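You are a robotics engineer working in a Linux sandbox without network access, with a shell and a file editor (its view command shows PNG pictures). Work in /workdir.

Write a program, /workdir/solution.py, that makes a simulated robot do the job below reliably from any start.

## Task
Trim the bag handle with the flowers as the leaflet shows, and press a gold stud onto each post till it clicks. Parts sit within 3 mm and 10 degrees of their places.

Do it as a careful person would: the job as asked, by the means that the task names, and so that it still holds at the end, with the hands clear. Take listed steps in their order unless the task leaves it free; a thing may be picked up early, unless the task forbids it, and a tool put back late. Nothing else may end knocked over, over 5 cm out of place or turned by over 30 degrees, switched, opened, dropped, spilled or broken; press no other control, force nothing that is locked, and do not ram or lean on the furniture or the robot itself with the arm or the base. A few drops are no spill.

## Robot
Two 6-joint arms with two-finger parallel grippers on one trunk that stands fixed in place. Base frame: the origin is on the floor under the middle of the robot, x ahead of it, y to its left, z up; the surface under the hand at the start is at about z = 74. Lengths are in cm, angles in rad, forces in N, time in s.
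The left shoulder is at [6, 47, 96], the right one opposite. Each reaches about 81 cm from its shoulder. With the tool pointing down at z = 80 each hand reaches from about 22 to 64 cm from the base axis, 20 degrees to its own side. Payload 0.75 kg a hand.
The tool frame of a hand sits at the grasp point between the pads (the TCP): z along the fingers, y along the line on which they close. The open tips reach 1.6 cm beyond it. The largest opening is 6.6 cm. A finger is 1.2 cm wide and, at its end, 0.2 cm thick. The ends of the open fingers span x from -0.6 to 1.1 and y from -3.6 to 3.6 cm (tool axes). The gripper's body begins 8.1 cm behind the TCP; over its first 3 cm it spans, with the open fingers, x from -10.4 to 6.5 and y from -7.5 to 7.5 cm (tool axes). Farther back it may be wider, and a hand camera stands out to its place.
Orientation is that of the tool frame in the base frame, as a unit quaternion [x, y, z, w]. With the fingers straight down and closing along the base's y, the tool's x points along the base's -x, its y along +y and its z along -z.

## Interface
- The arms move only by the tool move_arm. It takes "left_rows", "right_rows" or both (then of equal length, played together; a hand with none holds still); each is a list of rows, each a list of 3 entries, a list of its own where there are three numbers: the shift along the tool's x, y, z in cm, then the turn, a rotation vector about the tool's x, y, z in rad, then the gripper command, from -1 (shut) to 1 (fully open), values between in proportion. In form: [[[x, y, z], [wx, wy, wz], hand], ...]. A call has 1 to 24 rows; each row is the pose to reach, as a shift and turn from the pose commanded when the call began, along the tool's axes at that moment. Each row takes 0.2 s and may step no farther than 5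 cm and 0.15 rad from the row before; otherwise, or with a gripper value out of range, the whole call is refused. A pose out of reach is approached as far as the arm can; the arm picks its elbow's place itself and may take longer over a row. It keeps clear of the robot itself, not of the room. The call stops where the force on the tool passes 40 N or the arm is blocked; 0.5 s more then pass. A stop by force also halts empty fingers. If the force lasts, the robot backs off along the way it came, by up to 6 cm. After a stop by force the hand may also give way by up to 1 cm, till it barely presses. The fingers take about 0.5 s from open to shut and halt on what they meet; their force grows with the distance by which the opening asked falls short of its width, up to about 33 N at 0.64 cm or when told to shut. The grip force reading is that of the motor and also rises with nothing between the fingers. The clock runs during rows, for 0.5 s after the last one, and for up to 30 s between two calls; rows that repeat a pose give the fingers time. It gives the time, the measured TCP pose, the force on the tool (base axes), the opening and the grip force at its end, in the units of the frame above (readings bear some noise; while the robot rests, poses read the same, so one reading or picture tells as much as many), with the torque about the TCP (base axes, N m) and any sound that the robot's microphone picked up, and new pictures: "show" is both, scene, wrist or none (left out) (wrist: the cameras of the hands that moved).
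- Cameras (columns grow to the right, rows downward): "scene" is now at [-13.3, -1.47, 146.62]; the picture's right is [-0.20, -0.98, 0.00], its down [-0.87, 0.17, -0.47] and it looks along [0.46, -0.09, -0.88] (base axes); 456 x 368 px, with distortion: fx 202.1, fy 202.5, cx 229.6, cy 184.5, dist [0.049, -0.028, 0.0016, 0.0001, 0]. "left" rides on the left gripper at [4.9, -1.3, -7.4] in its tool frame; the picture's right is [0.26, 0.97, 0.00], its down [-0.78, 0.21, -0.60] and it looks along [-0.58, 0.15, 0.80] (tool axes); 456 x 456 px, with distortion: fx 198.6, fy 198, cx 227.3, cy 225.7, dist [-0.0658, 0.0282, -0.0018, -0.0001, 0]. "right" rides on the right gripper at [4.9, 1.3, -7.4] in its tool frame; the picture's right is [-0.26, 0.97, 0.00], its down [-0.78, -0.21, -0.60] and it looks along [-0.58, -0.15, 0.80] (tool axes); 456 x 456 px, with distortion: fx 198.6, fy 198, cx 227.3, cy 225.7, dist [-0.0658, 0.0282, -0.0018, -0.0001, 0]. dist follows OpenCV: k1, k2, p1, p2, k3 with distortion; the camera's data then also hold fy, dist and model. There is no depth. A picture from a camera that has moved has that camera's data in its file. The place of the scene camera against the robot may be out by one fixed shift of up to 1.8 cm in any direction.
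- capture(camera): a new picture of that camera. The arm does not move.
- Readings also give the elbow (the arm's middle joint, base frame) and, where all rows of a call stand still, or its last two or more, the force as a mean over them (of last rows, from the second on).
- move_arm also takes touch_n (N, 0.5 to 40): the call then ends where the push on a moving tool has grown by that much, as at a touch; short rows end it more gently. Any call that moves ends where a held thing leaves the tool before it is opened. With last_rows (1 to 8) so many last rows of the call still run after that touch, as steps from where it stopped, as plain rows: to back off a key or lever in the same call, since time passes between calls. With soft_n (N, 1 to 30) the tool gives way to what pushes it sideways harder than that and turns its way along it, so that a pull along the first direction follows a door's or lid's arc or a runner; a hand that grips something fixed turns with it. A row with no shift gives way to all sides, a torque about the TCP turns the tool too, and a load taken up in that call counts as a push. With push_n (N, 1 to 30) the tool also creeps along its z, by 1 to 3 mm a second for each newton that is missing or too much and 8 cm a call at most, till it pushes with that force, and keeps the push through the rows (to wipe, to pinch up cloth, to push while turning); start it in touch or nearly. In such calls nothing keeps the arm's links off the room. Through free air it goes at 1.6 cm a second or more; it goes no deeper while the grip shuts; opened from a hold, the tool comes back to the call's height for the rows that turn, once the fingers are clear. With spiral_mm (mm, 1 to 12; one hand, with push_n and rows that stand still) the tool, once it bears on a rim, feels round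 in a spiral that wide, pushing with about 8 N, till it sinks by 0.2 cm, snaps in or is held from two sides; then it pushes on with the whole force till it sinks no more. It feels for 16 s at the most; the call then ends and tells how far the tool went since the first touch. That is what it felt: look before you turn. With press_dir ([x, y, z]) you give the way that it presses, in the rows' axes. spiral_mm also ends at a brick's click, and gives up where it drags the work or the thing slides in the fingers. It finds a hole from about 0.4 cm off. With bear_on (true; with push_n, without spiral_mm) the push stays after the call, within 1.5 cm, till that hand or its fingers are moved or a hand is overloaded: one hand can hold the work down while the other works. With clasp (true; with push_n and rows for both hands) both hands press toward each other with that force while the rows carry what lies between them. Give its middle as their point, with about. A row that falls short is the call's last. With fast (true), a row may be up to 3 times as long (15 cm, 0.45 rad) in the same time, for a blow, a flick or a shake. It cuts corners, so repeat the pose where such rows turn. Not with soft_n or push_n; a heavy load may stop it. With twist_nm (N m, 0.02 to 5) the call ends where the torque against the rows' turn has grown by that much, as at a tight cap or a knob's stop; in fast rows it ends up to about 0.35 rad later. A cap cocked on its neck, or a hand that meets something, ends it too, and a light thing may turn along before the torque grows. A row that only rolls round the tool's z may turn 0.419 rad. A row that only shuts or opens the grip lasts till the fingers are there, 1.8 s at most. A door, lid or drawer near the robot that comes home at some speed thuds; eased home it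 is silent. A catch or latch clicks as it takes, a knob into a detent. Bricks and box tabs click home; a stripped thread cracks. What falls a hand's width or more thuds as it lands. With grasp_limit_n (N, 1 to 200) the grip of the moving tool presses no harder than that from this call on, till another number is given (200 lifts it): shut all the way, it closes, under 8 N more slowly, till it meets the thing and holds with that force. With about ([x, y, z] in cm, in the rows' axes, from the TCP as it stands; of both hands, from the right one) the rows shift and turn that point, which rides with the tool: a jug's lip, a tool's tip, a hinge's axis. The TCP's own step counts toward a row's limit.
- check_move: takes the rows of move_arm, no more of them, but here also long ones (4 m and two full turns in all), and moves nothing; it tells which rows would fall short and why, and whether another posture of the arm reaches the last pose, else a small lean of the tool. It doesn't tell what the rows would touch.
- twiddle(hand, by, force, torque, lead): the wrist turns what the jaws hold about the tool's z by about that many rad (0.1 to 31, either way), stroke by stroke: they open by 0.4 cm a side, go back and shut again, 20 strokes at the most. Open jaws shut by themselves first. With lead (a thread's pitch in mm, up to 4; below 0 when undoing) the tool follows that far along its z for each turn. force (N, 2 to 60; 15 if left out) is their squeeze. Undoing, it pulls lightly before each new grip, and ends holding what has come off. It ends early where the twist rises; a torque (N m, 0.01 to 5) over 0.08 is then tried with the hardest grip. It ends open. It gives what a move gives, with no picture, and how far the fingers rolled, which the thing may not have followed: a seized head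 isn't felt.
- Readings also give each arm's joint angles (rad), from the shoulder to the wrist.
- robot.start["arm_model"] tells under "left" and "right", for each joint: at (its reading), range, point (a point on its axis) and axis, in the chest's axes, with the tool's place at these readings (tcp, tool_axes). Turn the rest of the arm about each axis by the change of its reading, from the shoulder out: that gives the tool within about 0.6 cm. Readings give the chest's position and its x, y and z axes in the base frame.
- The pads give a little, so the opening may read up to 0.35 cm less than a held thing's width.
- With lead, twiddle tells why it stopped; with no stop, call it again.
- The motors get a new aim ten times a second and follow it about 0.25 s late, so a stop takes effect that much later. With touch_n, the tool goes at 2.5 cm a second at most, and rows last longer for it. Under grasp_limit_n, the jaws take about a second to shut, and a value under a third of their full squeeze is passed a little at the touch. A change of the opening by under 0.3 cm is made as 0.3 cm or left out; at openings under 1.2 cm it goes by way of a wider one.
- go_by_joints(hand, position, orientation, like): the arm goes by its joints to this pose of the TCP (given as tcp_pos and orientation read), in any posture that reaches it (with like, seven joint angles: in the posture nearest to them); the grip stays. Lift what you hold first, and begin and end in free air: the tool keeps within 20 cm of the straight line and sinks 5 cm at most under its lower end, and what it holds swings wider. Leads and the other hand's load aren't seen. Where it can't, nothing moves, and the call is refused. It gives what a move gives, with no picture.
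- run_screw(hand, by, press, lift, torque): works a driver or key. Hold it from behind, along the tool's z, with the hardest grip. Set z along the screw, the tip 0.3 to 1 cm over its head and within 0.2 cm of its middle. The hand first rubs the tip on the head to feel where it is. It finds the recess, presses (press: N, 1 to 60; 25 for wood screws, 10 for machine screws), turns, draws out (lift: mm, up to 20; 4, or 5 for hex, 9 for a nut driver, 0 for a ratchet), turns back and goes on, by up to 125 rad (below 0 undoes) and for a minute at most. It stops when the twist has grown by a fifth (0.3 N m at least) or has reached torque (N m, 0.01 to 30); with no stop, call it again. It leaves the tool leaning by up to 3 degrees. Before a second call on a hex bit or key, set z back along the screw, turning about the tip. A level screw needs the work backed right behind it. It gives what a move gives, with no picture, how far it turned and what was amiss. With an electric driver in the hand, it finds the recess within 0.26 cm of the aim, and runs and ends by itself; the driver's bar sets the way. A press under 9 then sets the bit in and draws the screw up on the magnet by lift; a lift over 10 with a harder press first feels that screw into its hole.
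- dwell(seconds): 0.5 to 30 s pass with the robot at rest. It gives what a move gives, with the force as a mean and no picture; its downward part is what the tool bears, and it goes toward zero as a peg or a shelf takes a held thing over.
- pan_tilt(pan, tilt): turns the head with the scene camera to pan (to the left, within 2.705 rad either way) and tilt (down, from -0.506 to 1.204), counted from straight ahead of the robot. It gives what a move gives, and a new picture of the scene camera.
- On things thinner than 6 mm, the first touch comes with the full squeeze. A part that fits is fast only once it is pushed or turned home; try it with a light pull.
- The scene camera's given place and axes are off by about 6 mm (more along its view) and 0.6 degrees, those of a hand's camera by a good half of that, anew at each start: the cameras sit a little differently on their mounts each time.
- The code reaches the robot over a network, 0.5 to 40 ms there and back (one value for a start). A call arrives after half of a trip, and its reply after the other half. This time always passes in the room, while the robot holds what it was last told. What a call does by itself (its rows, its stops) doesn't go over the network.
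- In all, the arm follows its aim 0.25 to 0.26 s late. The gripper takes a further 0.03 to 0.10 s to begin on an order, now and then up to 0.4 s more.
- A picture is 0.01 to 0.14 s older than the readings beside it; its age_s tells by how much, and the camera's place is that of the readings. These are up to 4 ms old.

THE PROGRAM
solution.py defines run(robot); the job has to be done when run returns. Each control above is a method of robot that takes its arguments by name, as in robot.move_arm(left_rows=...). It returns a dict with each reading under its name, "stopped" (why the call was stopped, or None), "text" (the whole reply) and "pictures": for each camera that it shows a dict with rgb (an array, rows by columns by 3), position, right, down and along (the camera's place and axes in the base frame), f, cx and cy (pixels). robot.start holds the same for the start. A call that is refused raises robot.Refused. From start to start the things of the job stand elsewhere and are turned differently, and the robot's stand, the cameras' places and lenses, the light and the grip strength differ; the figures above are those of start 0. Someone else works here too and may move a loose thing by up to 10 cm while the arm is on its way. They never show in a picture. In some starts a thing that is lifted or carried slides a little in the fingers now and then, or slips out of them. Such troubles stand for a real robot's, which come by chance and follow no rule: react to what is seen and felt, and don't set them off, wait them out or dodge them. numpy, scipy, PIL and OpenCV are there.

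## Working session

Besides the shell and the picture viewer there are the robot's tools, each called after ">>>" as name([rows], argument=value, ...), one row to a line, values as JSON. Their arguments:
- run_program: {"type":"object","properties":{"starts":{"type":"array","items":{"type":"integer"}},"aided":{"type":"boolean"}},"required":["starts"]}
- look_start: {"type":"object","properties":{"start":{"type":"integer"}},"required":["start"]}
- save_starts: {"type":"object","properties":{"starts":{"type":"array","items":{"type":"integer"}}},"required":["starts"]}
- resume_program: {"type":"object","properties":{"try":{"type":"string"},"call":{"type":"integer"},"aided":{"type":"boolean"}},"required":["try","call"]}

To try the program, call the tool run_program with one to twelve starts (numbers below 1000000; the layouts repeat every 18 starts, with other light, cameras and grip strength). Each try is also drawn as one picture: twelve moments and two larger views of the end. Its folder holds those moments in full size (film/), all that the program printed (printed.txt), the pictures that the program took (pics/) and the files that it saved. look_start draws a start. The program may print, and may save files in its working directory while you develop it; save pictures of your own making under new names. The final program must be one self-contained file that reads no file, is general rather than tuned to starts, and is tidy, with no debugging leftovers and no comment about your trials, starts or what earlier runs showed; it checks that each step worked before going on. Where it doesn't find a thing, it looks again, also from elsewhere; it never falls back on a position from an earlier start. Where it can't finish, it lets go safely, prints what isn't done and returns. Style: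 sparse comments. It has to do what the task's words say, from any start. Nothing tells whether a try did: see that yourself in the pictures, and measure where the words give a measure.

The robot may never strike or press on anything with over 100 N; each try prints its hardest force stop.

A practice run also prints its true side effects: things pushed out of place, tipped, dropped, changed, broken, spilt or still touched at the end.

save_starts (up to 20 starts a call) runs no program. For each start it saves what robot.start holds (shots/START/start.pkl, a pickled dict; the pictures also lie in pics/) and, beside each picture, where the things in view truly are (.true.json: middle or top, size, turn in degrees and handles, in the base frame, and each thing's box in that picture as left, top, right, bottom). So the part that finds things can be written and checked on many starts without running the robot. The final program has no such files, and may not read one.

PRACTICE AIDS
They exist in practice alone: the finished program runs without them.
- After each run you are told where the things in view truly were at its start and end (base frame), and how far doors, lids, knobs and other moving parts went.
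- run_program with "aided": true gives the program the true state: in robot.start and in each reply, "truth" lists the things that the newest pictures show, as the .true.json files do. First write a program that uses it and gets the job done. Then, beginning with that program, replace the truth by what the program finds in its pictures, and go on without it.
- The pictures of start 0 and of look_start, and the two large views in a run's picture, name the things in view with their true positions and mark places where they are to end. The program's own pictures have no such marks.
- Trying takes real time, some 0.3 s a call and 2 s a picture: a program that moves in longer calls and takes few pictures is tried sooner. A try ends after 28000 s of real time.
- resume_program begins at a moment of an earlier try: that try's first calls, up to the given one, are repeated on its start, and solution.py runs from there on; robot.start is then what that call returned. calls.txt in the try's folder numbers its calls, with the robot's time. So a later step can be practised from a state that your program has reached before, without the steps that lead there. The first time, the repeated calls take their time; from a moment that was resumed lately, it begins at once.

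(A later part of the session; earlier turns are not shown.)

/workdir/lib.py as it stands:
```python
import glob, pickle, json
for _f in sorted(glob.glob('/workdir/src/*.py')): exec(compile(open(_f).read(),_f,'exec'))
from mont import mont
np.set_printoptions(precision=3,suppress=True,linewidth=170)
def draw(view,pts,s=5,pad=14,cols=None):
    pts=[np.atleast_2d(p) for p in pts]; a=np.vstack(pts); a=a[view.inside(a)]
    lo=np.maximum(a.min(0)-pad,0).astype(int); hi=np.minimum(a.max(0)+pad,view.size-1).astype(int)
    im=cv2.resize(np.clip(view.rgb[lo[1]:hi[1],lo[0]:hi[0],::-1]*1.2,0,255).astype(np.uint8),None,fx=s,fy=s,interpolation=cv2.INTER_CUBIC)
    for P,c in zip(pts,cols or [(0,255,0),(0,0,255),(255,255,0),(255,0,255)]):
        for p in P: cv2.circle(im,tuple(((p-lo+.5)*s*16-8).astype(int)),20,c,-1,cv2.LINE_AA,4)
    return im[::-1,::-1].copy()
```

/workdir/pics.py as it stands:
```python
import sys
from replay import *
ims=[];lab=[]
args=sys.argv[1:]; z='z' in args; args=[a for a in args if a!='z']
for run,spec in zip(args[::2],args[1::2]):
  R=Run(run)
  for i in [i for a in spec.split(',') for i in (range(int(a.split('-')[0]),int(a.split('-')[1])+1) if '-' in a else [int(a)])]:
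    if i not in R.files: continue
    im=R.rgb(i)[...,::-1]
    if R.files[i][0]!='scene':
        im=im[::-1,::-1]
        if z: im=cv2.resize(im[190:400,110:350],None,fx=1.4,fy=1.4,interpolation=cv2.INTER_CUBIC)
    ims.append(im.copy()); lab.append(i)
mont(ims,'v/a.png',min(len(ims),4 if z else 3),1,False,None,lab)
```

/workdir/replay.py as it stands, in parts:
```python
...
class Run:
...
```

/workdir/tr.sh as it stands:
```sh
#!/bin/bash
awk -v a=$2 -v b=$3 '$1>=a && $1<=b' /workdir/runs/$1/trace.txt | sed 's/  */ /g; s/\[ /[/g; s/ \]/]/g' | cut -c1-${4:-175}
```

>>> run_program(starts=[0,2,3,4,7,9], aided=true)

```text
start 0: the program ran to its end; ended at 895 s after 433 calls; force stops 0; side effects: none; picture: runs/019_start0/film.png
truly, at the start (base frame, cm): large flower middle [39.5, 27.3, 75.8], turned -39.0 degrees; large flower middle [31.6, 31.3, 75.8], turned -90.0 degrees; large flower middle [39.5, 19.3, 75.8], turned -22.0 degrees; large flower middle [31.4, 15.3, 75.8], turned -56.0 degrees; large flower middle [31.5, 23.3, 75.8], turned -73.0 degrees; small flower middle [40.3, -17.3, 75.8], turned -69.0 degrees; small flower middle [47.2, -20.2, 75.8], turned -18.0 degrees; small flower middle [39.9, -10.8, 75.8], turned -86.0 degrees; small flower middle [46.7, -13.6, 75.8], turned -35.0 degrees; small flower middle [40.8, -23.9, 75.8], turned -52.0 degrees; press stud middle [34.9, -2.8, 74.7], turned 52.0 degrees; press stud middle [33.7, -34.1, 74.7], turned 134.0 degrees; press stud middle [41.7, 1.9, 74.7], turned 91.0 degrees; press stud middle [60.6, 32.9, 74.7], turned -60.0 degrees; press stud middle [47.9, 8.4, 74.7], turned 30.0 degrees; small peg board middle [43.6, -17.1, 75.0], turned -86.0 degrees
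truly, at the end (base frame, cm): large flower middle [54.6, 13.2, 75.8], turned -90.0 degrees; large flower middle [54.5, 7.6, 75.8], turned -90.0 degrees; large flower middle [54.5, 2.0, 75.8], turned 30.0 degrees; large flower middle [54.5, -3.6, 75.8], turned -90.0 degrees; large flower middle [54.4, -9.2, 75.8], turned -150.0 degrees; small flower middle [54.6, 7.7, 76.1], turned 54.0 degrees; small flower middle [54.5, 2.0, 76.1], turned -18.0 degrees; small flower middle [54.6, -3.6, 76.1], turned -18.0 degrees; small flower middle [54.5, -9.2, 76.1], turned -19.0 degrees; press stud middle [54.5, 2.1, 76.8], turned -118.0 degrees; press stud middle [54.5, 7.7, 76.8], turned 0.0 degrees; letter c stamp middle [42.4, -48.7, 76.0], turned -90.0 degrees; large peg board middle [35.0, 23.6, 75.0], turned -90.0 degrees; letter a stamp middle [42.4, -53.9, 76.0], turned -90.0 degrees; letter e stamp middle [48.6, -48.7, 76.0], turned -90.0 degrees; heart stamp middle [48.6, -53.9, 76.0], turned -90.0 degrees
206 snag the small red flower is lost from sight
212 snag the small red flower is not in the fingers
221 snag the small red flower is not in the fingers
227 snag the small red flower has moved
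234 snag the small red flower is not in the fingers
calls 433 cpu 67

start 2: the program ran to its end; ended at 522 s after 242 calls; force stops 0; side effects: none; picture: runs/019_start2/film.png
truly, at the start (base frame, cm): large flower middle [47.8, 35.8, 75.8], turned -30.0 degrees; large flower middle [39.3, 38.5, 75.8], turned -81.0 degrees; large flower middle [49.0, 27.9, 75.8], turned -13.0 degrees; large flower middle [41.8, 22.7, 75.8], turned -47.0 degrees; large flower middle [40.5, 30.6, 75.8], turned -64.0 degrees; small flower middle [43.6, -18.4, 75.8], turned -75.0 degrees; small flower middle [50.2, -21.8, 75.8], turned -24.0 degrees; small flower middle [43.8, -11.8, 75.8], turned -92.0 degrees; small flower middle [50.4, -15.3, 75.8], turned -41.0 degrees; small flower middle [43.4, -24.9, 75.8], turned -58.0 degrees; press stud middle [41.0, -6.0, 74.7], turned -38.0 degrees; press stud middle [33.5, 34.1, 74.7], turned -9.0 degrees; press stud middle [36.9, -0.4, 74.7], turned -110.0 degrees; press stud middle [42.2, 14.0, 74.7], turned -170.0 degrees; press stud middle [49.4, 0.0, 74.7], turned -7.0 degrees; large peg board middle [44.5, 31.2, 75.0], turned -81.0 degrees
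truly, at the end (base frame, cm): large flower middle [59.4, 18.3, 75.8], turned -30.0 degrees; large flower middle [59.4, 12.7, 75.8], turned -151.0 degrees; large flower middle [59.4, 7.0, 75.8], turned 37.0 degrees; large flower middle [59.4, 1.5, 75.8], turned -89.0 degrees; large flower middle [59.4, -4.1, 75.8], turned -148.0 degrees; small flower middle [59.4, 18.2, 76.1], turned -17.0 degrees; small flower middle [59.4, 12.8, 76.1], turned 55.0 degrees; small flower middle [59.5, 7.0, 76.1], turned -76.0 degrees; small flower middle [50.5, -15.5, 75.8], turned -41.0 degrees; small flower middle [43.5, -25.1, 75.8], turned -59.0 degrees; press stud middle [41.0, -6.0, 74.7], turned -38.0 degrees; press stud middle [49.4, 0.0, 74.7], turned -7.0 degrees; large peg board middle [44.4, 31.6, 75.0], turned -80.0 degrees; letter c stamp middle [47.4, -43.7, 76.0], turned -90.0 degrees; letter a stamp middle [47.4, -48.9, 76.0], turned -90.0 degrees; letter m stamp middle [47.4, -54.1, 76.0], turned -90.0 degrees
185 snag the small yellow flower is lost from sight
234 is_seated False the small red flower
236 snag a pose is out of reach
240 snag the small red flower is lost from sight
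241 snag a pose is out of reach
241 snag a pose is out of reach
241 snag a pose is out of reach
241 snag a pose is out of reach
241 snag a pose is out of reach
241 snag a pose is out of reach
241 snag a pose is out of reach
241 snag a pose is out of reach
241 snag a pose is out of reach
241 snag a pose is out of reach
241 snag a pose is out of reach
241 snag a pose is out of reach
241 snag a pose is out of reach
241 snag a pose is out of reach
241 snag a pose is out of reach
241 snag a pose is out of reach
241 snag a pose is out of reach
Stopped: the small red flower would not go onto post 3. Not done: the small red flower, the small pink flower, the small blue flower, 5 studs.
calls 242 cpu 47

start 3: the program ran to its end; ended at 889 s after 395 calls; force stops 0; side effects: wj small blue on the floor; picture: runs/019_start3/film.png
truly, at the start (base frame, cm): large flower middle [48.7, 36.3, 75.8], turned -37.0 degrees; large flower middle [40.6, 40.1, 75.8], turned -88.0 degrees; large flower middle [48.9, 28.3, 75.8], turned -20.0 degrees; large flower middle [41.1, 24.1, 75.8], turned -54.0 degrees; large flower middle [40.8, 32.1, 75.8], turned -71.0 degrees; small flower middle [43.3, -8.8, 75.8], turned -88.0 degrees; small flower middle [48.9, -13.6, 75.8], turned -37.0 degrees; small flower middle [44.9, -2.4, 75.8], turned -105.0 degrees; small flower middle [50.5, -7.2, 75.8], turned -54.0 degrees; small flower middle [41.6, -15.2, 75.8], turned -71.0 degrees; press stud middle [35.7, 51.8, 74.7], turned 16.0 degrees; press stud middle [34.9, 20.8, 74.7], turned 18.0 degrees; press stud middle [47.2, 5.0, 74.7], turned 19.0 degrees; press stud middle [36.0, -24.3, 74.7], turned -42.0 degrees; press stud middle [33.7, 32.8, 74.7],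 turned -49.0 degrees; large peg board middle [44.8, 32.2, 75.0], turned -88.0 degrees
truly, at the end (base frame, cm): large flower middle [59.4, 23.3, 75.8], turned -90.0 degrees; large flower middle [59.4, 17.7, 75.8], turned -151.0 degrees; large flower middle [59.4, 12.1, 75.8], turned -30.0 degrees; large flower middle [59.5, 6.5, 75.8], turned -94.0 degrees; large flower middle [59.4, 0.9, 75.8], turned -31.0 degrees; small flower middle [59.5, 23.3, 76.1], turned -18.0 degrees; small flower middle [59.4, 17.7, 76.1], turned -20.0 degrees; small flower middle [59.4, 12.0, 76.1], turned -91.0 degrees; small flower middle [59.5, 6.5, 76.1], turned -22.0 degrees; press stud middle [47.2, 5.0, 74.7], turned 19.0 degrees; press stud middle [36.0, -24.3, 74.7], turned -42.0 degrees; letter c stamp middle [47.4, -38.7, 76.0], turned -90.0 degrees; large peg board middle [44.6, 32.3, 75.0], turned -88.0 degrees; letter a stamp middle [47.4, -43.9, 76.0], turned -90.0 degrees; letter m stamp middle [47.4, -49.1, 76.0], turned -90.0 degrees; letter e stamp middle [53.6, -38.7, 76.0], turned -90.0 degrees
77 snag the large purple flower is lost from sight
113 snag the large yellow flower is lost from sight
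138 snag the small white flower is not in the fingers
148 snag the small white flower is not in the fingers
241 snag the small pink flower is not in the fingers
250 snag the small pink flower is not in the fingers
309 snag the small blue flower is not in the fingers
313 snag the small blue flower is lost from sight
332 snag the small blue flower is not in the fingers
340 snag the small blue flower is not in the fingers
343 snag the small blue flower has moved
360 snag the small blue flower is lost from sight
362 snag the small blue flower has moved
368 snag the small blue flower is not in the fingers
Stopped: the small blue flower was not found. Not done: the small blue flower, 5 studs.
calls 395 cpu 56

start 4: the program ran to its end; ended at 886 s after 437 calls; force stops 0; side effects: none; picture: runs/019_start4/film.png
truly, at the start (base frame, cm): large flower middle [46.3, 17.2, 75.8], turned -40.0 degrees; large flower middle [38.4, 21.4, 75.8], turned -91.0 degrees; large flower middle [46.1, 9.2, 75.8], turned -23.0 degrees; large flower middle [38.1, 5.4, 75.8], turned -57.0 degrees; large flower middle [38.2, 13.4, 75.8], turned -74.0 degrees; small flower middle [41.4, -30.8, 75.8], turned -59.0 degrees; small flower middle [48.6, -32.3, 75.8], turned -8.0 degrees; small flower middle [39.7, -24.4, 75.8], turned -76.0 degrees; small flower middle [47.0, -25.9, 75.8], turned -25.0 degrees; small flower middle [43.0, -37.2, 75.8], turned -42.0 degrees; press stud middle [45.0, -16.4, 74.7], turned 78.0 degrees; press stud middle [66.8, 8.6, 74.7], turned 178.0 degrees; press stud middle [56.1, 15.9, 74.7], turned -34.0 degrees; press stud middle [34.4, -14.6, 74.7], turned -158.0 degrees; press stud middle [32.1, -27.0, 74.7], turned 38.0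 degrees; large peg board middle [42.2, 13.3, 75.0], turned -91.0 degrees
truly, at the end (base frame, cm): large flower middle [59.6, 3.1, 75.8], turned -93.0 degrees; large flower middle [59.6, -2.5, 75.8], turned -89.0 degrees; large flower middle [59.5, -8.1, 75.8], turned -30.0 degrees; large flower middle [59.5, -13.7, 75.8], turned -152.0 degrees; large flower middle [59.5, -19.3, 75.8], turned -150.0 degrees; small flower middle [59.7, 3.1, 76.1], turned -19.0 degrees; small flower middle [59.6, -2.5, 76.1], turned -18.0 degrees; small flower middle [59.6, -8.1, 76.1], turned -19.0 degrees; small flower middle [59.5, -13.8, 76.1], turned -94.0 degrees; small flower middle [59.5, -19.4, 76.1], turned -90.0 degrees; press stud middle [59.6, -2.5, 76.8], turned 175.0 degrees; press stud middle [59.6, 3.1, 76.8], turned -84.0 degrees; small peg board middle [44.3, -30.2, 75.0], turned -75.0 degrees; letter c stamp middle [47.4, -58.7, 76.0], turned -90.0 degrees; large peg board middle [42.2, 13.1, 75.0], turned -92.0 degrees; letter a stamp middle [47.4, -63.9, 76.0], turned -90.0 degrees
88 snag the right arm was stopped
143 snag the small white flower is lost from sight
145 snag the small white flower has moved
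calls 437 cpu 76

start 7: the program ran to its end; ended at 549 s after 252 calls; force stops 0; side effects: none; picture: runs/019_start7/film.png
truly, at the start (base frame, cm): large flower middle [36.8, 25.8, 75.8], turned -34.0 degrees; large flower middle [28.5, 29.0, 75.8], turned -85.0 degrees; large flower middle [37.6, 17.8, 75.8], turned -17.0 degrees; large flower middle [30.0, 13.1, 75.8], turned -51.0 degrees; large flower middle [29.2, 21.0, 75.8], turned -68.0 degrees; small flower middle [33.9, -18.4, 75.8], turned -66.0 degrees; small flower middle [40.9, -20.8, 75.8], turned -15.0 degrees; small flower middle [33.0, -11.9, 75.8], turned -83.0 degrees; small flower middle [40.1, -14.3, 75.8], turned -32.0 degrees; small flower middle [34.8, -24.9, 75.8], turned -49.0 degrees; press stud middle [29.2, -36.2, 74.7], turned -168.0 degrees; press stud middle [37.7, -2.2, 74.7], turned 51.0 degrees; press stud middle [22.5, -19.2, 74.7], turned -7.0 degrees; press stud middle [24.0, 3.3, 74.7], turned -126.0 degrees; large peg board middle [33.2, 21.4, 75.0], turned -85.0 degrees; small peg board middle [37.2, -17.9, 75.0], turned -83.0 degrees
truly, at the end (base frame, cm): large flower middle [49.5, 13.2, 75.8], turned -30.0 degrees; large flower middle [49.4, 7.6, 75.8], turned -28.0 degrees; large flower middle [49.4, 2.0, 75.8], turned 31.0 degrees; large flower middle [49.4, -3.6, 75.8], turned -90.0 degrees; large flower middle [49.4, -9.2, 75.8], turned -90.0 degrees; small flower middle [49.5, 13.2, 76.1], turned -18.0 degrees; small flower middle [49.4, 7.7, 76.1], turned 53.0 degrees; small flower middle [49.4, 1.9, 76.1], turned -91.0 degrees; small flower middle [49.5, -3.6, 76.1], turned -18.0 degrees; small flower middle [43.1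, -17.8, 74.8], turned 169.0 degrees; press stud middle [29.2, -36.2, 74.7], turned -168.0 degrees; press stud middle [47.6, 29.5, 74.7], turned -44.0 degrees; press stud middle [37.7, -2.2, 74.7], turned 51.0 degrees; press stud middle [22.5, -19.2, 74.7], turned -7.0 degrees; letter c stamp middle [37.4, -48.7, 76.0], turned -90.0 degrees; letter e stamp middle [43.6, -48.7, 76.0], turned -90.0 degrees
19 snag the handle is lost from sight
231 snag the right arm was stopped
Stopped: the small blue flower was not found. Not done: the small blue flower, 5 studs.
calls 252 cpu 36

start 9: the program ran to its end; ended at 905 s after 430 calls; force stops 0; side effects: none; picture: runs/019_start9/film.png
truly, at the start (base frame, cm): large flower middle [47.7, 34.6, 75.8], turned -41.0 degrees; large flower middle [39.9, 38.9, 75.8], turned -92.0 degrees; large flower middle [47.4, 26.6, 75.8], turned -24.0 degrees; large flower middle [39.2, 22.9, 75.8], turned -58.0 degrees; large flower middle [39.6, 30.9, 75.8], turned -75.0 degrees; small flower middle [40.9, -15.5, 75.8], turned -90.0 degrees; small flower middle [46.3, -20.5, 75.8], turned -39.0 degrees; small flower middle [42.8, -9.2, 75.8], turned -107.0 degrees; small flower middle [48.2, -14.2, 75.8], turned -56.0 degrees; small flower middle [38.9, -21.8, 75.8], turned -73.0 degrees; press stud middle [67.5, -9.1, 74.7], turned -33.0 degrees; press stud middle [39.9, 13.5, 74.7], turned 175.0 degrees; press stud middle [57.9, 33.3, 74.7], turned -177.0 degrees; press stud middle [45.0, 12.8, 74.7], turned -147.0 degrees; press stud middle [41.6, 2.6, 74.7], turned -87.0 degrees; large peg board middle [43.6, 30.7, 75.0], turned -92.0 degrees
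truly, at the end (base frame, cm): large flower middle [59.5, 18.2, 75.8], turned -30.0 degrees; large flower middle [59.5, 12.7, 75.8], turned -151.0 degrees; large flower middle [59.4, 7.0, 75.8], turned -91.0 degrees; large flower middle [59.5, 1.5, 75.8], turned -97.0 degrees; large flower middle [59.4, -4.2, 75.8], turned -144.0 degrees; small flower middle [59.4, 6.9, 76.1], turned -91.0 degrees; small flower middle [59.4, 1.4, 76.1], turned -113.0 degrees; small flower middle [59.5, -4.2, 76.1], turned -13.0 degrees; press stud middle [64.1, -0.6, 74.8], turned 66.0 degrees; press stud middle [59.5, 7.0, 76.8], turned -101.0 degrees; large peg board middle [43.2, 31.0, 75.0], turned -92.0 degrees; letter c stamp middle [47.4, -43.7, 76.0], turned -90.0 degrees; letter a stamp middle [47.4, -48.9, 76.0], turned -90.0 degrees; letter m stamp middle [47.4, -54.1, 76.0], turned -90.0 degrees; letter e stamp middle [53.6, -43.7, 76.0], turned -90.0 degrees; heart stamp middle [53.6, -48.9, 76.0], turned -90.0 degrees
27 snag the large blue flower is lost from sight
72 snag the large white flower is lost from sight
75 snag the large white flower is lost from sight
425 is_pressed False a gold stud
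429 snag a pose is out of reach
430 snag a pose is out of reach
430 snag a pose is out of reach
430 snag a pose is out of reach
430 snag a pose is out of reach
430 snag a pose is out of reach
430 snag a pose is out of reach
430 snag a pose is out of reach
430 snag a pose is out of reach
430 snag a pose is out of reach
430 snag a pose is out of reach
430 snag a pose is out of reach
430 snag a pose is out of reach
430 snag a pose is out of reach
430 snag a pose is out of reach
430 snag a pose is out of reach
430 snag a pose is out of reach
430 snag a pose is out of reach
430 snag a pose is out of reach
Stopped: a gold stud would not go onto post 4. Not done: 2 studs.
calls 430 cpu 74
```

```bash
cd /workdir && ./tr.sh 019_start0 202 213 130; echo; ./tr.sh 019_start3 73 77 130; ./tr.sh 019_start3 131 148 130 | grep -v RECOV;  python3 pics.py 019_start0 205,206,209-211 019_start3 76,77,136,137,146,147 019_start9 26,27,72 z
```

```text
203 hndl 1 [56, 32, 69, 86, 69, 26, 18, 0] [54.3 8.09 75.1] d [-0.08 -0.02 -0.08 -0.15 -0.05 0.2] rel 
203 part small yellow sh 0.93 [54.36 7.96 75.38] d [0.13 0.06 -0.01 0.04 -0.09 0.02] T(54.4 7.7 75.7 y54 t0)
203 is_seated True
203 MOUNT the small red flower 2
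203 TAKE the small red flower 2
203 choose left tilt 0.56 strain 0.43 [54.42 2.47 75.45]
205 part small red sh 0.75 [40.36 -10.31 74.74] d [0.86 -0.31 -0.66 0.85 0.67 -0.3] T(39.8 -11.0 75.4 y-86 t0)
205 part small pink sh 0.89 [47.12 -13.09 74.9] d [0.33 -0.81 -0.5 1.65 -0.96 2.99] T(46.6 -13.8 75.4 y-35 t0)
205 choose left tilt 0.56 strain 0.47 [54.42 2.47 75.45]
206 part small red sh 0.12 [40.95 -10.47 74.68] d [0.61 -0.02 -0.05 0.61 0.32 -0.76] T(39.8 -11.0 75.4 y-86 t0)
206 SNAG the small red flower is lost from sight
206 RECOVER
206 TAKE the small red flower 2
206 choose left tilt 0.62 strain 0.57 [54.42 2.47 75.45]
207 part small red sh 0.76 [40.45 -10.37 74.82] d [0.92 -0.16 -0.58 1.22 0.41 0.12] T(39.8 -11.0 75.4 y-86 t0)
207 part small pink sh 0.84 [47.24 -13.19 74.97] d [0.91 0.17 -0.43 1. 0.79 0.58] T(46.6 -13.8 75.4 y-35 t0)
207 choose left tilt 0.62 strain 0.58 [54.42 2.47 75.45]
208 part small red sh 0.80 [40.18 -10.44 75.] d [-0.25 -0.12 0.18 -0.08 0.07 -0.33] T(39.8 -11.0 75.4 y-86 t0)
209 part small red sh 0.90 [40.2 -10.5 75.05] d [0.03 -0.05 0.05 0.38 -0.52 0.4] T(39.8 -11.0 75.4 y-86 t0)
210 part small red sh 0.85 [40.21 -10.52 75.09] d [0.01 -0.02 0.04 0. -0.07 -0.] T(39.8 -11.0 75.4 y-86 t0)
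211 part small red sh 0.92 [40.17 -10.55 75.09] d [-0.03 -0.03 0.01 0.02 -0.09 -0.04] T(39.8 -11.0 75.4 y-86 t0)
212 SNAG the small red flower is not in the fingers
212 RECOVER

75 TAKE the large purple flower 3
75 choose left tilt 0.50 strain 0.70 [59.48 6.41 75.96]
76 part large purple sh 0.96 [34.77 -4.07 74.66] d [-0.44 -0.66 -0.74 0.1 2.24 -0.17] T(35.4 -3.9 74.0 y-61 t0)
76 choose left tilt 0.50 strain 0.68 [59.48 6.41 75.96]
77 part large purple sh 0.16 [34.66 -4.48 74.02] d [-0.08 -0.42 -0.64 0.18 0.85 -5.26] T(35.4 -3.9 74.0 y-61 t0)
77 SNAG the large purple flower is lost from sight
77 RECOVER
77 TAKE the large purple flower 3
77 choose left tilt 0.50 strain 0.69 [59.48 6.41 75.96]
131 hndl 4 [50, 11, 0, 0, 0, 57, 0] [59.35 1.51 75.36] d [0.14 -0.16 -0.06 -0.07 -0.02 -0.02] rel 
131 part large yellow sh 0.78 [59.42 1.45 75.31] d [0.05 0.08 -0.04 0.06 0.42 0.18] T(59.4 0.9 75.4 y-31 t0)
131 is_seated True
131 MOUNT the small white flower 0
131 TAKE the small white flower 0
131 choose left tilt 0.50 strain 0.45 [59.2 23.38 75.81]
132 part small white sh 0.96 [43.25 -8.35 75.1] d [0.08 -0.13 -0.3 -0.69 2.29 -0.89] T(43.3 -8.8 75.4 y-88 t0)
132 part small yellow sh 0.89 [49.19 -13.31 74.7] d [1.15 -0.35 -0.7 -0.74 2.05 -0.48] T(48.9 -13.6 75.4 y-37 t0)
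132 part small red sh 0.98 [44.79 -1.71 74.83] d [0.49 0.34 -0.57 -2.01 2.03 -4.22] T(44.9 -2.4 75.4 y-105 t0)
132 part small blue sh 0.87 [41.79 -15.03 75.21] d [0.14 -0.45 -0.19 -0.13 2.08 -2.22] T(41.6 -15.2 75.4 y-71 t0)
132 choose left tilt 0.56 strain 0.55 [59.2 23.38 75.81]
133 part small white sh 0.96 [43.17 -8.28 75.63] d [-0.12 0.04 0.52 -1.15 0.77 -0.37] T(43.3 -8.8 75.4 y-88 t0)
134 part small white sh 0.82 [43.3 -8.22 75.68] d [0.12 0.08 0.06 -0.39 -0.21 -0.1] T(43.3 -8.8 75.4 y-88 t0)
135 part small white sh 0.81 [43.38 -8.2 75.75] d [0.06 0.04 0.07 0.86 0.02 -0.45] T(43.3 -8.8 75.4 y-88 t0)
136 part small white sh 0.83 [43.48 -8.28 75.69] d [0.12 -0.05 -0.06 -0.46 -0.54 0.67] T(43.3 -8.8 75.4 y-88 t0)
137 part small white sh 0.80 [43.47 -8.27 75.7] d [-0.01 0.01 0.01 -0.16 0.26 -0.55] T(43.3 -8.8 75.4 y-88 t0)
138 SNAG the small white flower is not in the fingers
140 TAKE the small white flower 0
140 choose left tilt 0.56 strain 0.64 [59.2 23.38 75.81]
141 part small white sh 0.97 [43.46 -8.22 75.09] d [0.26 0. -0.31 -0.53 1.71 -2.04] T(43.6 -8.8 75.4 y-80 t0)
141 part small yellow sh 0.68 [49.21 -13.05 74.77] d [1.14 -0.3 -0.63 -0.86 1.53 -1.7] T(49.1 -13.6 75.4 y-37 t0)
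141 part small red sh 0.18 [44.15 -1.62 75.79] d [-0.17 0.25 0.39 0.12 0.02 0.96] T(45.2 -2.3 75.4 y-105 t0)
141 part small pink sh 0.85 [50.72 -6.38 74.7] d [0.54 -0.61 -0.7 0.9 3.79 -0.41] T(50.8 -7.2 75.4 y-54 t0)
141 part small blue sh 0.90 [41.86 -14.97 75.1] d [0.03 -0.57 -0.3 -0.77 2.1 1.48] T(41.8 -15.1 75.4 y-71 t0)
141 choose left tilt 0.56 strain 0.63 [59.2 23.38 75.81]
142 part small white sh 0.91 [43.52 -8.19 75.48] d [0.04 0.03 0.39 -0.42 1.06 -0.13] T(43.6 -8.8 75.4 y-80 t0)
143 part small white sh 0.87 [43.59 -8.15 75.62] d [0.07 0.05 0.15 -1.02 0.79 -1.13] T(43.6 -8.8 75.4 y-80 t0)
144 part small white sh 0.83 [43.73 -8.21 75.56] d [0.15 -0.05 -0.05 0.03 -0.99 0.5] T(43.6 -8.8 75.4 y-80 t0)
145 part small white sh 0.84 [43.76 -8.13 75.65] d [0.02 0.08 0.1 0.62 0.36 0.73] T(43.6 -8.8 75.4 y-80 t0)
146 part small white sh 0.83 [43.7 -8.13 75.67] d [-0.06 -0. 0.02 0.44 -0.7 -0.9] T(43.6 -8.8 75.4 y-80 t0)
147 part small white sh 0.71 [43.76 -8.13 75.63] d [0.06 0.01 -0.05 -0.26 0.34 0.7] T(43.6 -8.8 75.4 y-80 t0)
148 SNAG the small white flower is not in the fingers
```

View /workdir/v/a.png

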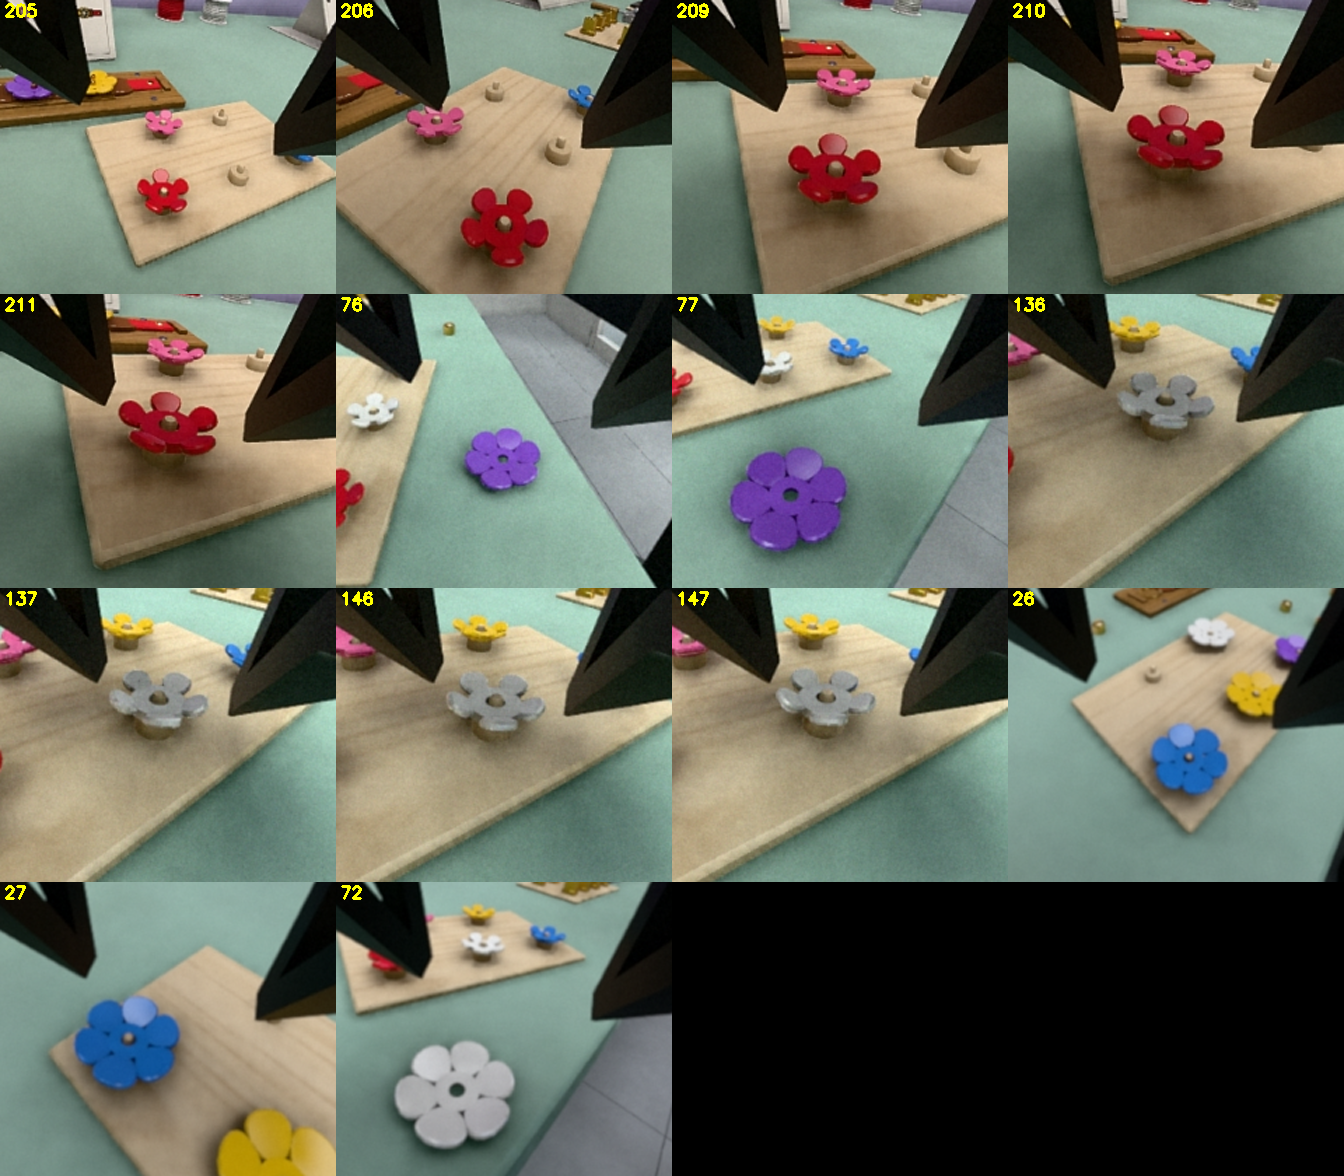

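```bash
cd /workdir && cat > t_open.py <<'E'
import sys
from replay import *
for run in sys.argv[1:]:
    R=Run(run); s=''
    for i,(n,kw,r) in enumerate(R.L):
        if 'grasp_limit_n' in kw and r:
            side='left' if 'left_rows' in kw else 'right'
            r2=R.L[i+1][2]
            s+=' %d:%.2f/%.0f>%.2f'%(i+1,r[side+'_opening'],r[side+'_gripper_force'],r2[side+'_opening'])
    print(run,s)
E
python3 t_open.py 019_start0 019_start3 019_start4 019_start7 015_start4;  python3 pics.py 019_start0 211-213,220-222,233 019_start3 140,239,240,243,308,339 z
```

```text
019_start0  14:4.51/19>4.51 32:4.51/18>4.51 45:4.51/19>4.51 72:4.51/19>4.51 92:4.51/18>4.51 109:4.51/19>4.51 124:4.51/19>4.51 141:3.11/18>3.11 158:3.11/18>3.11 176:3.11/17>3.11 191:3.11/19>3.11 212:0.00/0>1.00 221:1.78/20>2.77 234:1.78/18>2.77 245:3.15/18>3.15 259:3.11/18>3.11 277:3.11/17>3.11 295:3.11/18>3.11 312:1.33/33>1.33 334:1.37/33>1.37 358:1.33/33>1.33 389:1.37/33>1.37 412:1.33/33>1.33
019_start3  14:4.50/18>4.50 33:4.50/17>4.50 52:4.50/19>4.50 68:4.50/17>4.50 83:4.50/17>4.50 103:4.50/17>4.50 120:4.50/17>4.50 138:2.39/19>3.38 148:0.39/18>1.40 158:3.09/17>3.09 172:3.09/16>3.09 191:3.09/18>3.09 205:3.09/17>3.09 222:3.09/17>3.09 241:2.39/17>3.38 250:0.00/4>0.99 261:3.12/18>3.12 275:3.09/17>3.09 295:3.12/17>3.12 309:0.00/0>1.01 319:3.09/18>3.09 332:0.00/6>0.99 340:0.00/4>0.99 350:3.09/19>3.09 368:0.00/6>0.99
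019_start4  14:4.51/18>4.51 32:4.51/18>4.51 47:4.51/18>4.51 63:4.51/18>4.51 81:4.51/18>4.51 96:4.51/18>4.51 114:4.51/18>4.51 133:3.11/19>3.11 152:3.08/19>3.08 171:3.11/19>3.11 188:3.11/19>3.11 206:3.11/19>3.11 224:3.08/19>3.08 242:3.11/19>3.11 259:1.36/32>1.36 295:1.33/32>1.33 333:1.36/32>1.36 365:1.36/32>1.36 394:1.36/32>1.36 407:1.36/32>1.36
019_start7  15:4.53/18>4.53 36:4.50/18>4.50 55:4.55/19>4.55 75:4.50/20>4.50 94:4.55/18>4.55 108:4.50/16>4.50 124:3.10/17>3.10 138:3.10/19>3.10 156:3.12/18>3.12 170:3.10/18>3.10 186:3.10/20>3.10 211:3.10/17>3.10 227:3.10/16>3.10
015_start4  14:4.55/19>4.55 27:4.51/18>4.51 45:4.55/18>4.55 64:2.34/8>0.66 75:4.51/18>4.51 96:4.55/18>4.55 110:4.51/18>4.51 135:3.99/2>4.27 148:1.23/0>0.00 161:1.89/8>0.00 169:4.51/18>4.51 188:4.55/18>4.55 202:4.51/19>4.51 223:3.11/18>3.11 239:3.11/18>3.11 258:3.11/18>3.11 271:3.11/18>3.11 287:3.11/19>3.11 300:3.08/19>3.08 317:3.11/18>3.11 334:3.11/19>3.11 348:3.08/19>3.08 367:1.36/32>1.36 399:1.36/32>1.36 412:1.36/32>1.36 448:1.36/32>1.36 461:1.36/32>1.36 498:1.36/32>1.36
```

View /workdir/v/a.png

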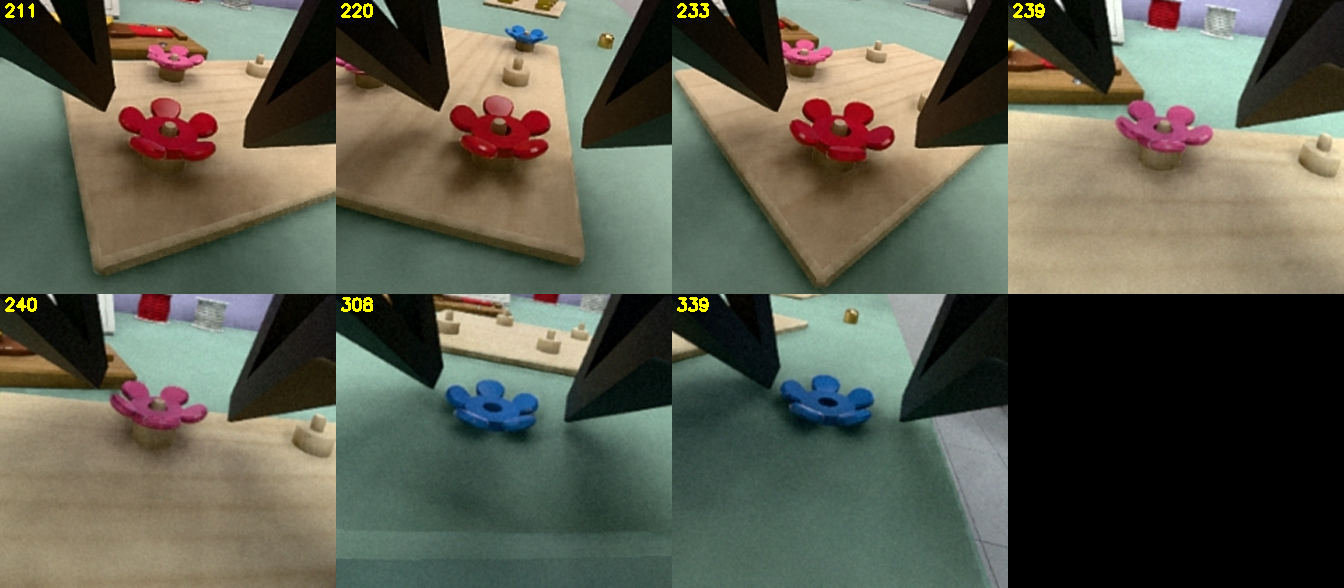

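```bash
cd /workdir && ./tr.sh 019_start2 226 241 150 | grep -v "RECOV\|TAKE" | head -26; echo; ./tr.sh 019_start9 404 429 150 | grep -v "RECOV"; python3 pics.py 019_start2 229,231,234 019_start9 410,411,412,415,416,419,422,428,429 z
```

```text
226 part small red sh 0.44 [59.63 7.29 76.73] d [-0.07 -0. 0.04 -0.04 0.27 0.81] T(59.2 7.1 76.6 y-82 t3)
226 hndl 2 [30, 1, 0, 0, 18, 59, 17, 9, 0] [59.59 7.27 75.5] d [-0.01 0.03 0.02 -0.12 0.06 -0.05] rel [0.04 0.06 1.2 0.52 -0.23 -0.02]
227 part small red sh 0.49 [59.66 7.28 76.69] d [-0.05 -0.01 0.02 -0.2 0.17 0.2] T(59.2 7.0 76.5 y-82 t3)
227 hndl 2 [31, 4, 0, 0, 29, 67, 24, 9, 0] [59.55 7.27 75.48] d [0. -0.04 -0.03 0.1 -0.03 0.08] rel [0.03 0.06 1.22 0.08 -0.31 0.17]
228 part small red sh 0.49 [59.74 7.24 78.06] d [0.05 0.01 0.01 0.1 -0.1 0.41] T(59.3 7.0 77.9 y-83 t3)
228 hndl 2 [43, 8, 0, 0, 38, 83, 45, 17, 4] [59.53 7.22 75.47] d [0.04 -0.02 -0.01 0.06 -0.04 -0.03] rel [0.07 0.13 2.6 0.23 0.25 0.13]
229 part small red sh 0.49 [59.94 7.11 77.82] d [-0.02 -0. 0.01 0.18 0.02 -0.24] T(59.5 6.9 77.6 y-83 t3)
229 hndl 2 [34, 4, 0, 0, 18, 72, 37, 15, 1] [59.53 7.23 75.5] d [-0.01 -0. 0.03 -0.17 0.1 0.04] rel [0.2 0.32 2.33 1.03 -0.36 -0.16]
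230 part small red sh 0.50 [59.63 7.3 77.33] d [-0.01 0.01 0.01 0.14 0.12 -0.58] T(59.2 7.1 77.2 y-82 t3)
230 hndl 2 [34, 4, 0, 0, 29, 64, 29, 16, 0] [59.54 7.24 75.5] d [-0.01 0.01 -0. -0.04 0.02 0.01] rel [-0. 0.03 1.84 -0.29 0.15 -0.59]
231 part small red sh 0.33 [59.73 7.21 76.59] d [-0.03 -0. -0.05 -0.19 -0.74 1.38] T(59.3 7.0 76.5 y-82 t3)
231 hndl 2 [27, 3, 0, 0, 22, 65, 20, 8, 0] [59.55 7.28 75.49] d [-0.04 0.01 -0. 0.02 0. -0.07] rel [0.11 0.17 1.15 0.35 -0.23 0.06]
232 part small red sh 0.34 [59.7 7.34 76.44] d [-0.07 -0.02 -0.04 -1.23 0.52 2.11] T(59.3 7.1 76.3 y-82 t3)
232 hndl 2 [26, 2, 0, 0, 23, 66, 16, 12, 0] [59.57 7.29 75.48] d [-0.01 0.02 -0.01 0.08 0.04 -0.09] rel [-0.02 0.17 1. 0.04 -0.17 0.26]
234 hndl 2 [52, 12, 0, 0, 38, 87, 42, 39, 22] [59.51 7.18 75.48] d [0.1 -0.07 -0.01 -0.08 -0.15 0.2] rel 
234 part small red sh 0.83 [59.62 6.96 75.73] d [0.24 0.09 -0.05 0.21 -0.26 2.96] T(59.4 7.0 75.7 y-82 t1)
234 is_seated False
234 choose left tilt 0.50 strain 1.82 [59.51 7.18 75.78]
236 part small red sh 0.93 [59.76 6.67 75.38] d [0.37 -0.1 -0.02 -1.45 0.23 -2.98] T(59.4 7.0 75.7 y-82 t1)
236 choose left tilt 0.50 strain 1.99 [59.51 7.18 75.78]
236 SNAG a pose is out of reach
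236 choose left tilt 0.30 strain 2.17 [59.51 7.18 75.78]
237 part small red sh 0.90 [59.53 6.75 75.37] d [0.33 -0.02 -0.03 -1.49 1.34 -3.56] T(59.4 7.0 75.7 y-82 t1)
237 choose left tilt 0.50 strain 1.77 [59.51 7.18 75.78]
238 part small red sh 0.96 [59.48 6.91 75.62] d [-0.07 0.14 0.25 -0.23 -0.48 0.03] T(59.4 7.0 75.7 y-82 t1)
239 part small red sh 0.88 [59.59 6.93 75.66] d [0.11 0.03 0.05 -0.61 -0.1 0.16] T(59.4 7.0 75.7 y-82 t1)

404 part stud gold sh 0.69 [59.36 1.58 78.82] d [0.01 0. 0.03 0.1 -0.17 -0.] T(59.4 1.7 78.3 y-40 t3)
404 hndl 3 [32, 19, 27, 34, 19, 35, 43, 42, 38, 74, 24, 72] [59.34 1.65 75.86] d [-0.16 -0.08 -0.06 0.02 0.02 -0.1] rel [-0.27 -0.1 2.95 0.25 0.09 0.2
405 part stud gold sh 0.50 [59.28 1.76 77.88] d [0.04 0.01 -0.03 0.05 -0.27 -0.] T(59.3 1.8 77.4 y-41 t3)
405 hndl 3 [27, 13, 31, 25, 14, 33, 36, 46, 36, 62, 33, 65] [59.36 1.5 75.83] d [0.15 0.03 -0.02 -0.06 -0.11 0.06] rel [-0.48 -0.19 2.01 0.6 0.24 -0.1
406 part stud gold sh 0.40 [59.37 1.5 77.67] d [-0. 0.03 -0.02 0.04 -0.15 0.] T(59.4 1.5 77.2 y-40 t3)
406 hndl 3 [25, 15, 30, 34, 20, 32, 39, 36, 37, 53, 28, 70] [59.39 1.53 75.85] d [-0.03 0.03 0.03 0.05 0.04 0.03] rel [-0.15 -0.1 1.83 0.01 -0.22 0.1]
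407 part stud gold sh 0.42 [59.68 1.43 77.01] d [0.01 -0.04 -0. -0.03 -0.31 0.] T(59.7 1.5 76.6 y-41 t3)
407 hndl 3 [28, 12, 19, 20, 25, 26, 30, 36, 34, 51, 22, 68] [59.51 1.52 75.89] d [-0. 0.11 0.04 -0.01 0.04 0.32] rel [-0.09 0.12 1.14 0.22 0. -0.37]
408 part stud gold sh 0.65 [59.75 1.45 76.97] d [0.03 -0.03 0.01 -0.03 -0.12 -0.] T(59.7 1.5 76.5 y-42 t5)
408 hndl 3 [29, 14, 24, 19, 26, 27, 33, 37, 33, 50, 22, 64] [59.53 1.51 75.89] d [0.01 0.03 0. -0.07 0.02 0.1] rel [-0.08 0.17 1.09 0.43 0.31 -0.07]
409 IS_PRESSED a gold stud 3
412 hndl 3 [34, 22, 30, 20, 16, 31, 41, 46, 31, 57, 33, 68] [59.4 1.72 75.93] d [-0.2 -0.14 0.01 0.07 0.01 -0.35] rel 
412 hndl 3 [30, 22, 27, 20, 17, 34, 42, 45, 31, 58, 33, 71] [59.4 1.72 75.93] d [-0.2 1.25 0.01 0.08 0.01 -0.37] rel 
412 hndl 3 [31, 20, 27, 20, 17, 32, 42, 44, 32, 57, 33, 69] [59.41 1.72 75.93] d [-0.2 -1.54 0.01 0.09 0.02 -0.35] rel 
413 hndl 3 [27, 20, 35, 28, 19, 40, 37, 41, 36, 54, 27, 68] [59.4 1.62 75.87] d [0.11 0.01 -0.05 0.07 0.03 0.04] rel 
416 hndl 3 [34, 18, 34, 33, 15, 34, 38, 49, 39, 73, 32, 68] [59.4 1.53 75.9] d [0.08 -0. 0.04 0.02 0.09 0.13] rel 
416 hndl 3 [35, 18, 33, 33, 14, 34, 38, 51, 41, 73, 31, 67] [59.39 1.53 75.9] d [0.08 1.4 0.04 0.01 0.09 0.13] rel 
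416 hndl 3 [34, 18, 33, 34, 15, 35, 35, 50, 39, 73, 31, 69] [59.4 1.53 75.9] d [0.08 -1.4 0.04 0.01 0.1 0.15] rel 
417 hndl 3 [27, 14, 30, 22, 15, 26, 26, 41, 36, 57, 35, 65] [59.44 1.47 75.89] d [0.06 0.05 -0. -0.06 -0.04 -0.03] rel 
418 hndl 3 [30, 13, 29, 21, 19, 28, 36, 44, 35, 51, 41, 62] [59.43 1.47 75.87] d [0. -0.02 -0.02 -0.14 -0.03 0.11] rel 
421 hndl 3 [36, 15, 31, 21, 16, 31, 39, 47, 36, 73, 42, 72] [59.35 1.57 75.91] d [-0.1 -0.08 0.03 -0.12 -0.04 -0.2] rel 
421 hndl 3 [37, 16, 33, 23, 17, 32, 39, 42, 36, 72, 44, 70] [59.35 1.57 75.91] d [-0.1 1.32 0.03 -0.07 -0.03 -0.17] rel 
421 hndl 3 [34, 15, 36, 21, 16, 31, 40, 47, 36, 71, 44, 70] [59.35 1.57 75.91] d [-0.1 -1.48 0.03 -0.11 -0.04 -0.23] rel 
422 hndl 3 [30, 9, 27, 19, 13, 28, 27, 39, 35, 61, 35, 68] [59.34 1.48 75.85] d [0.1 -0. -0.05 -0.17 0.02 0.04] rel 
423 hndl 3 [26, 18, 26, 34, 14, 38, 29, 42, 37, 63, 33, 68] [59.38 1.54 75.87] d [-0.06 0.04 0.01 0.15 0.01 -0.06] rel 
425 is_pressed False
425 TAKE a gold stud 3
425 choose left tilt 0.80 strain 0.66 [59.55 2.31 75.76]
429 part stud gold sh 0.69 [63.61 0.5 73.58] d [-0.39 0.1 -0.42 0. -0. 0.] T(64.1 -0.6 73.6 y66 t131)
429 choose left tilt 0.30 strain 1.78 relay [36.2 -1. 74.]
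429 SNAG a pose is out of reach
429 TAKE a gold stud 3
429 choose right tilt 0.30 strain 2.11 [59.38 1.54 76.67]
```

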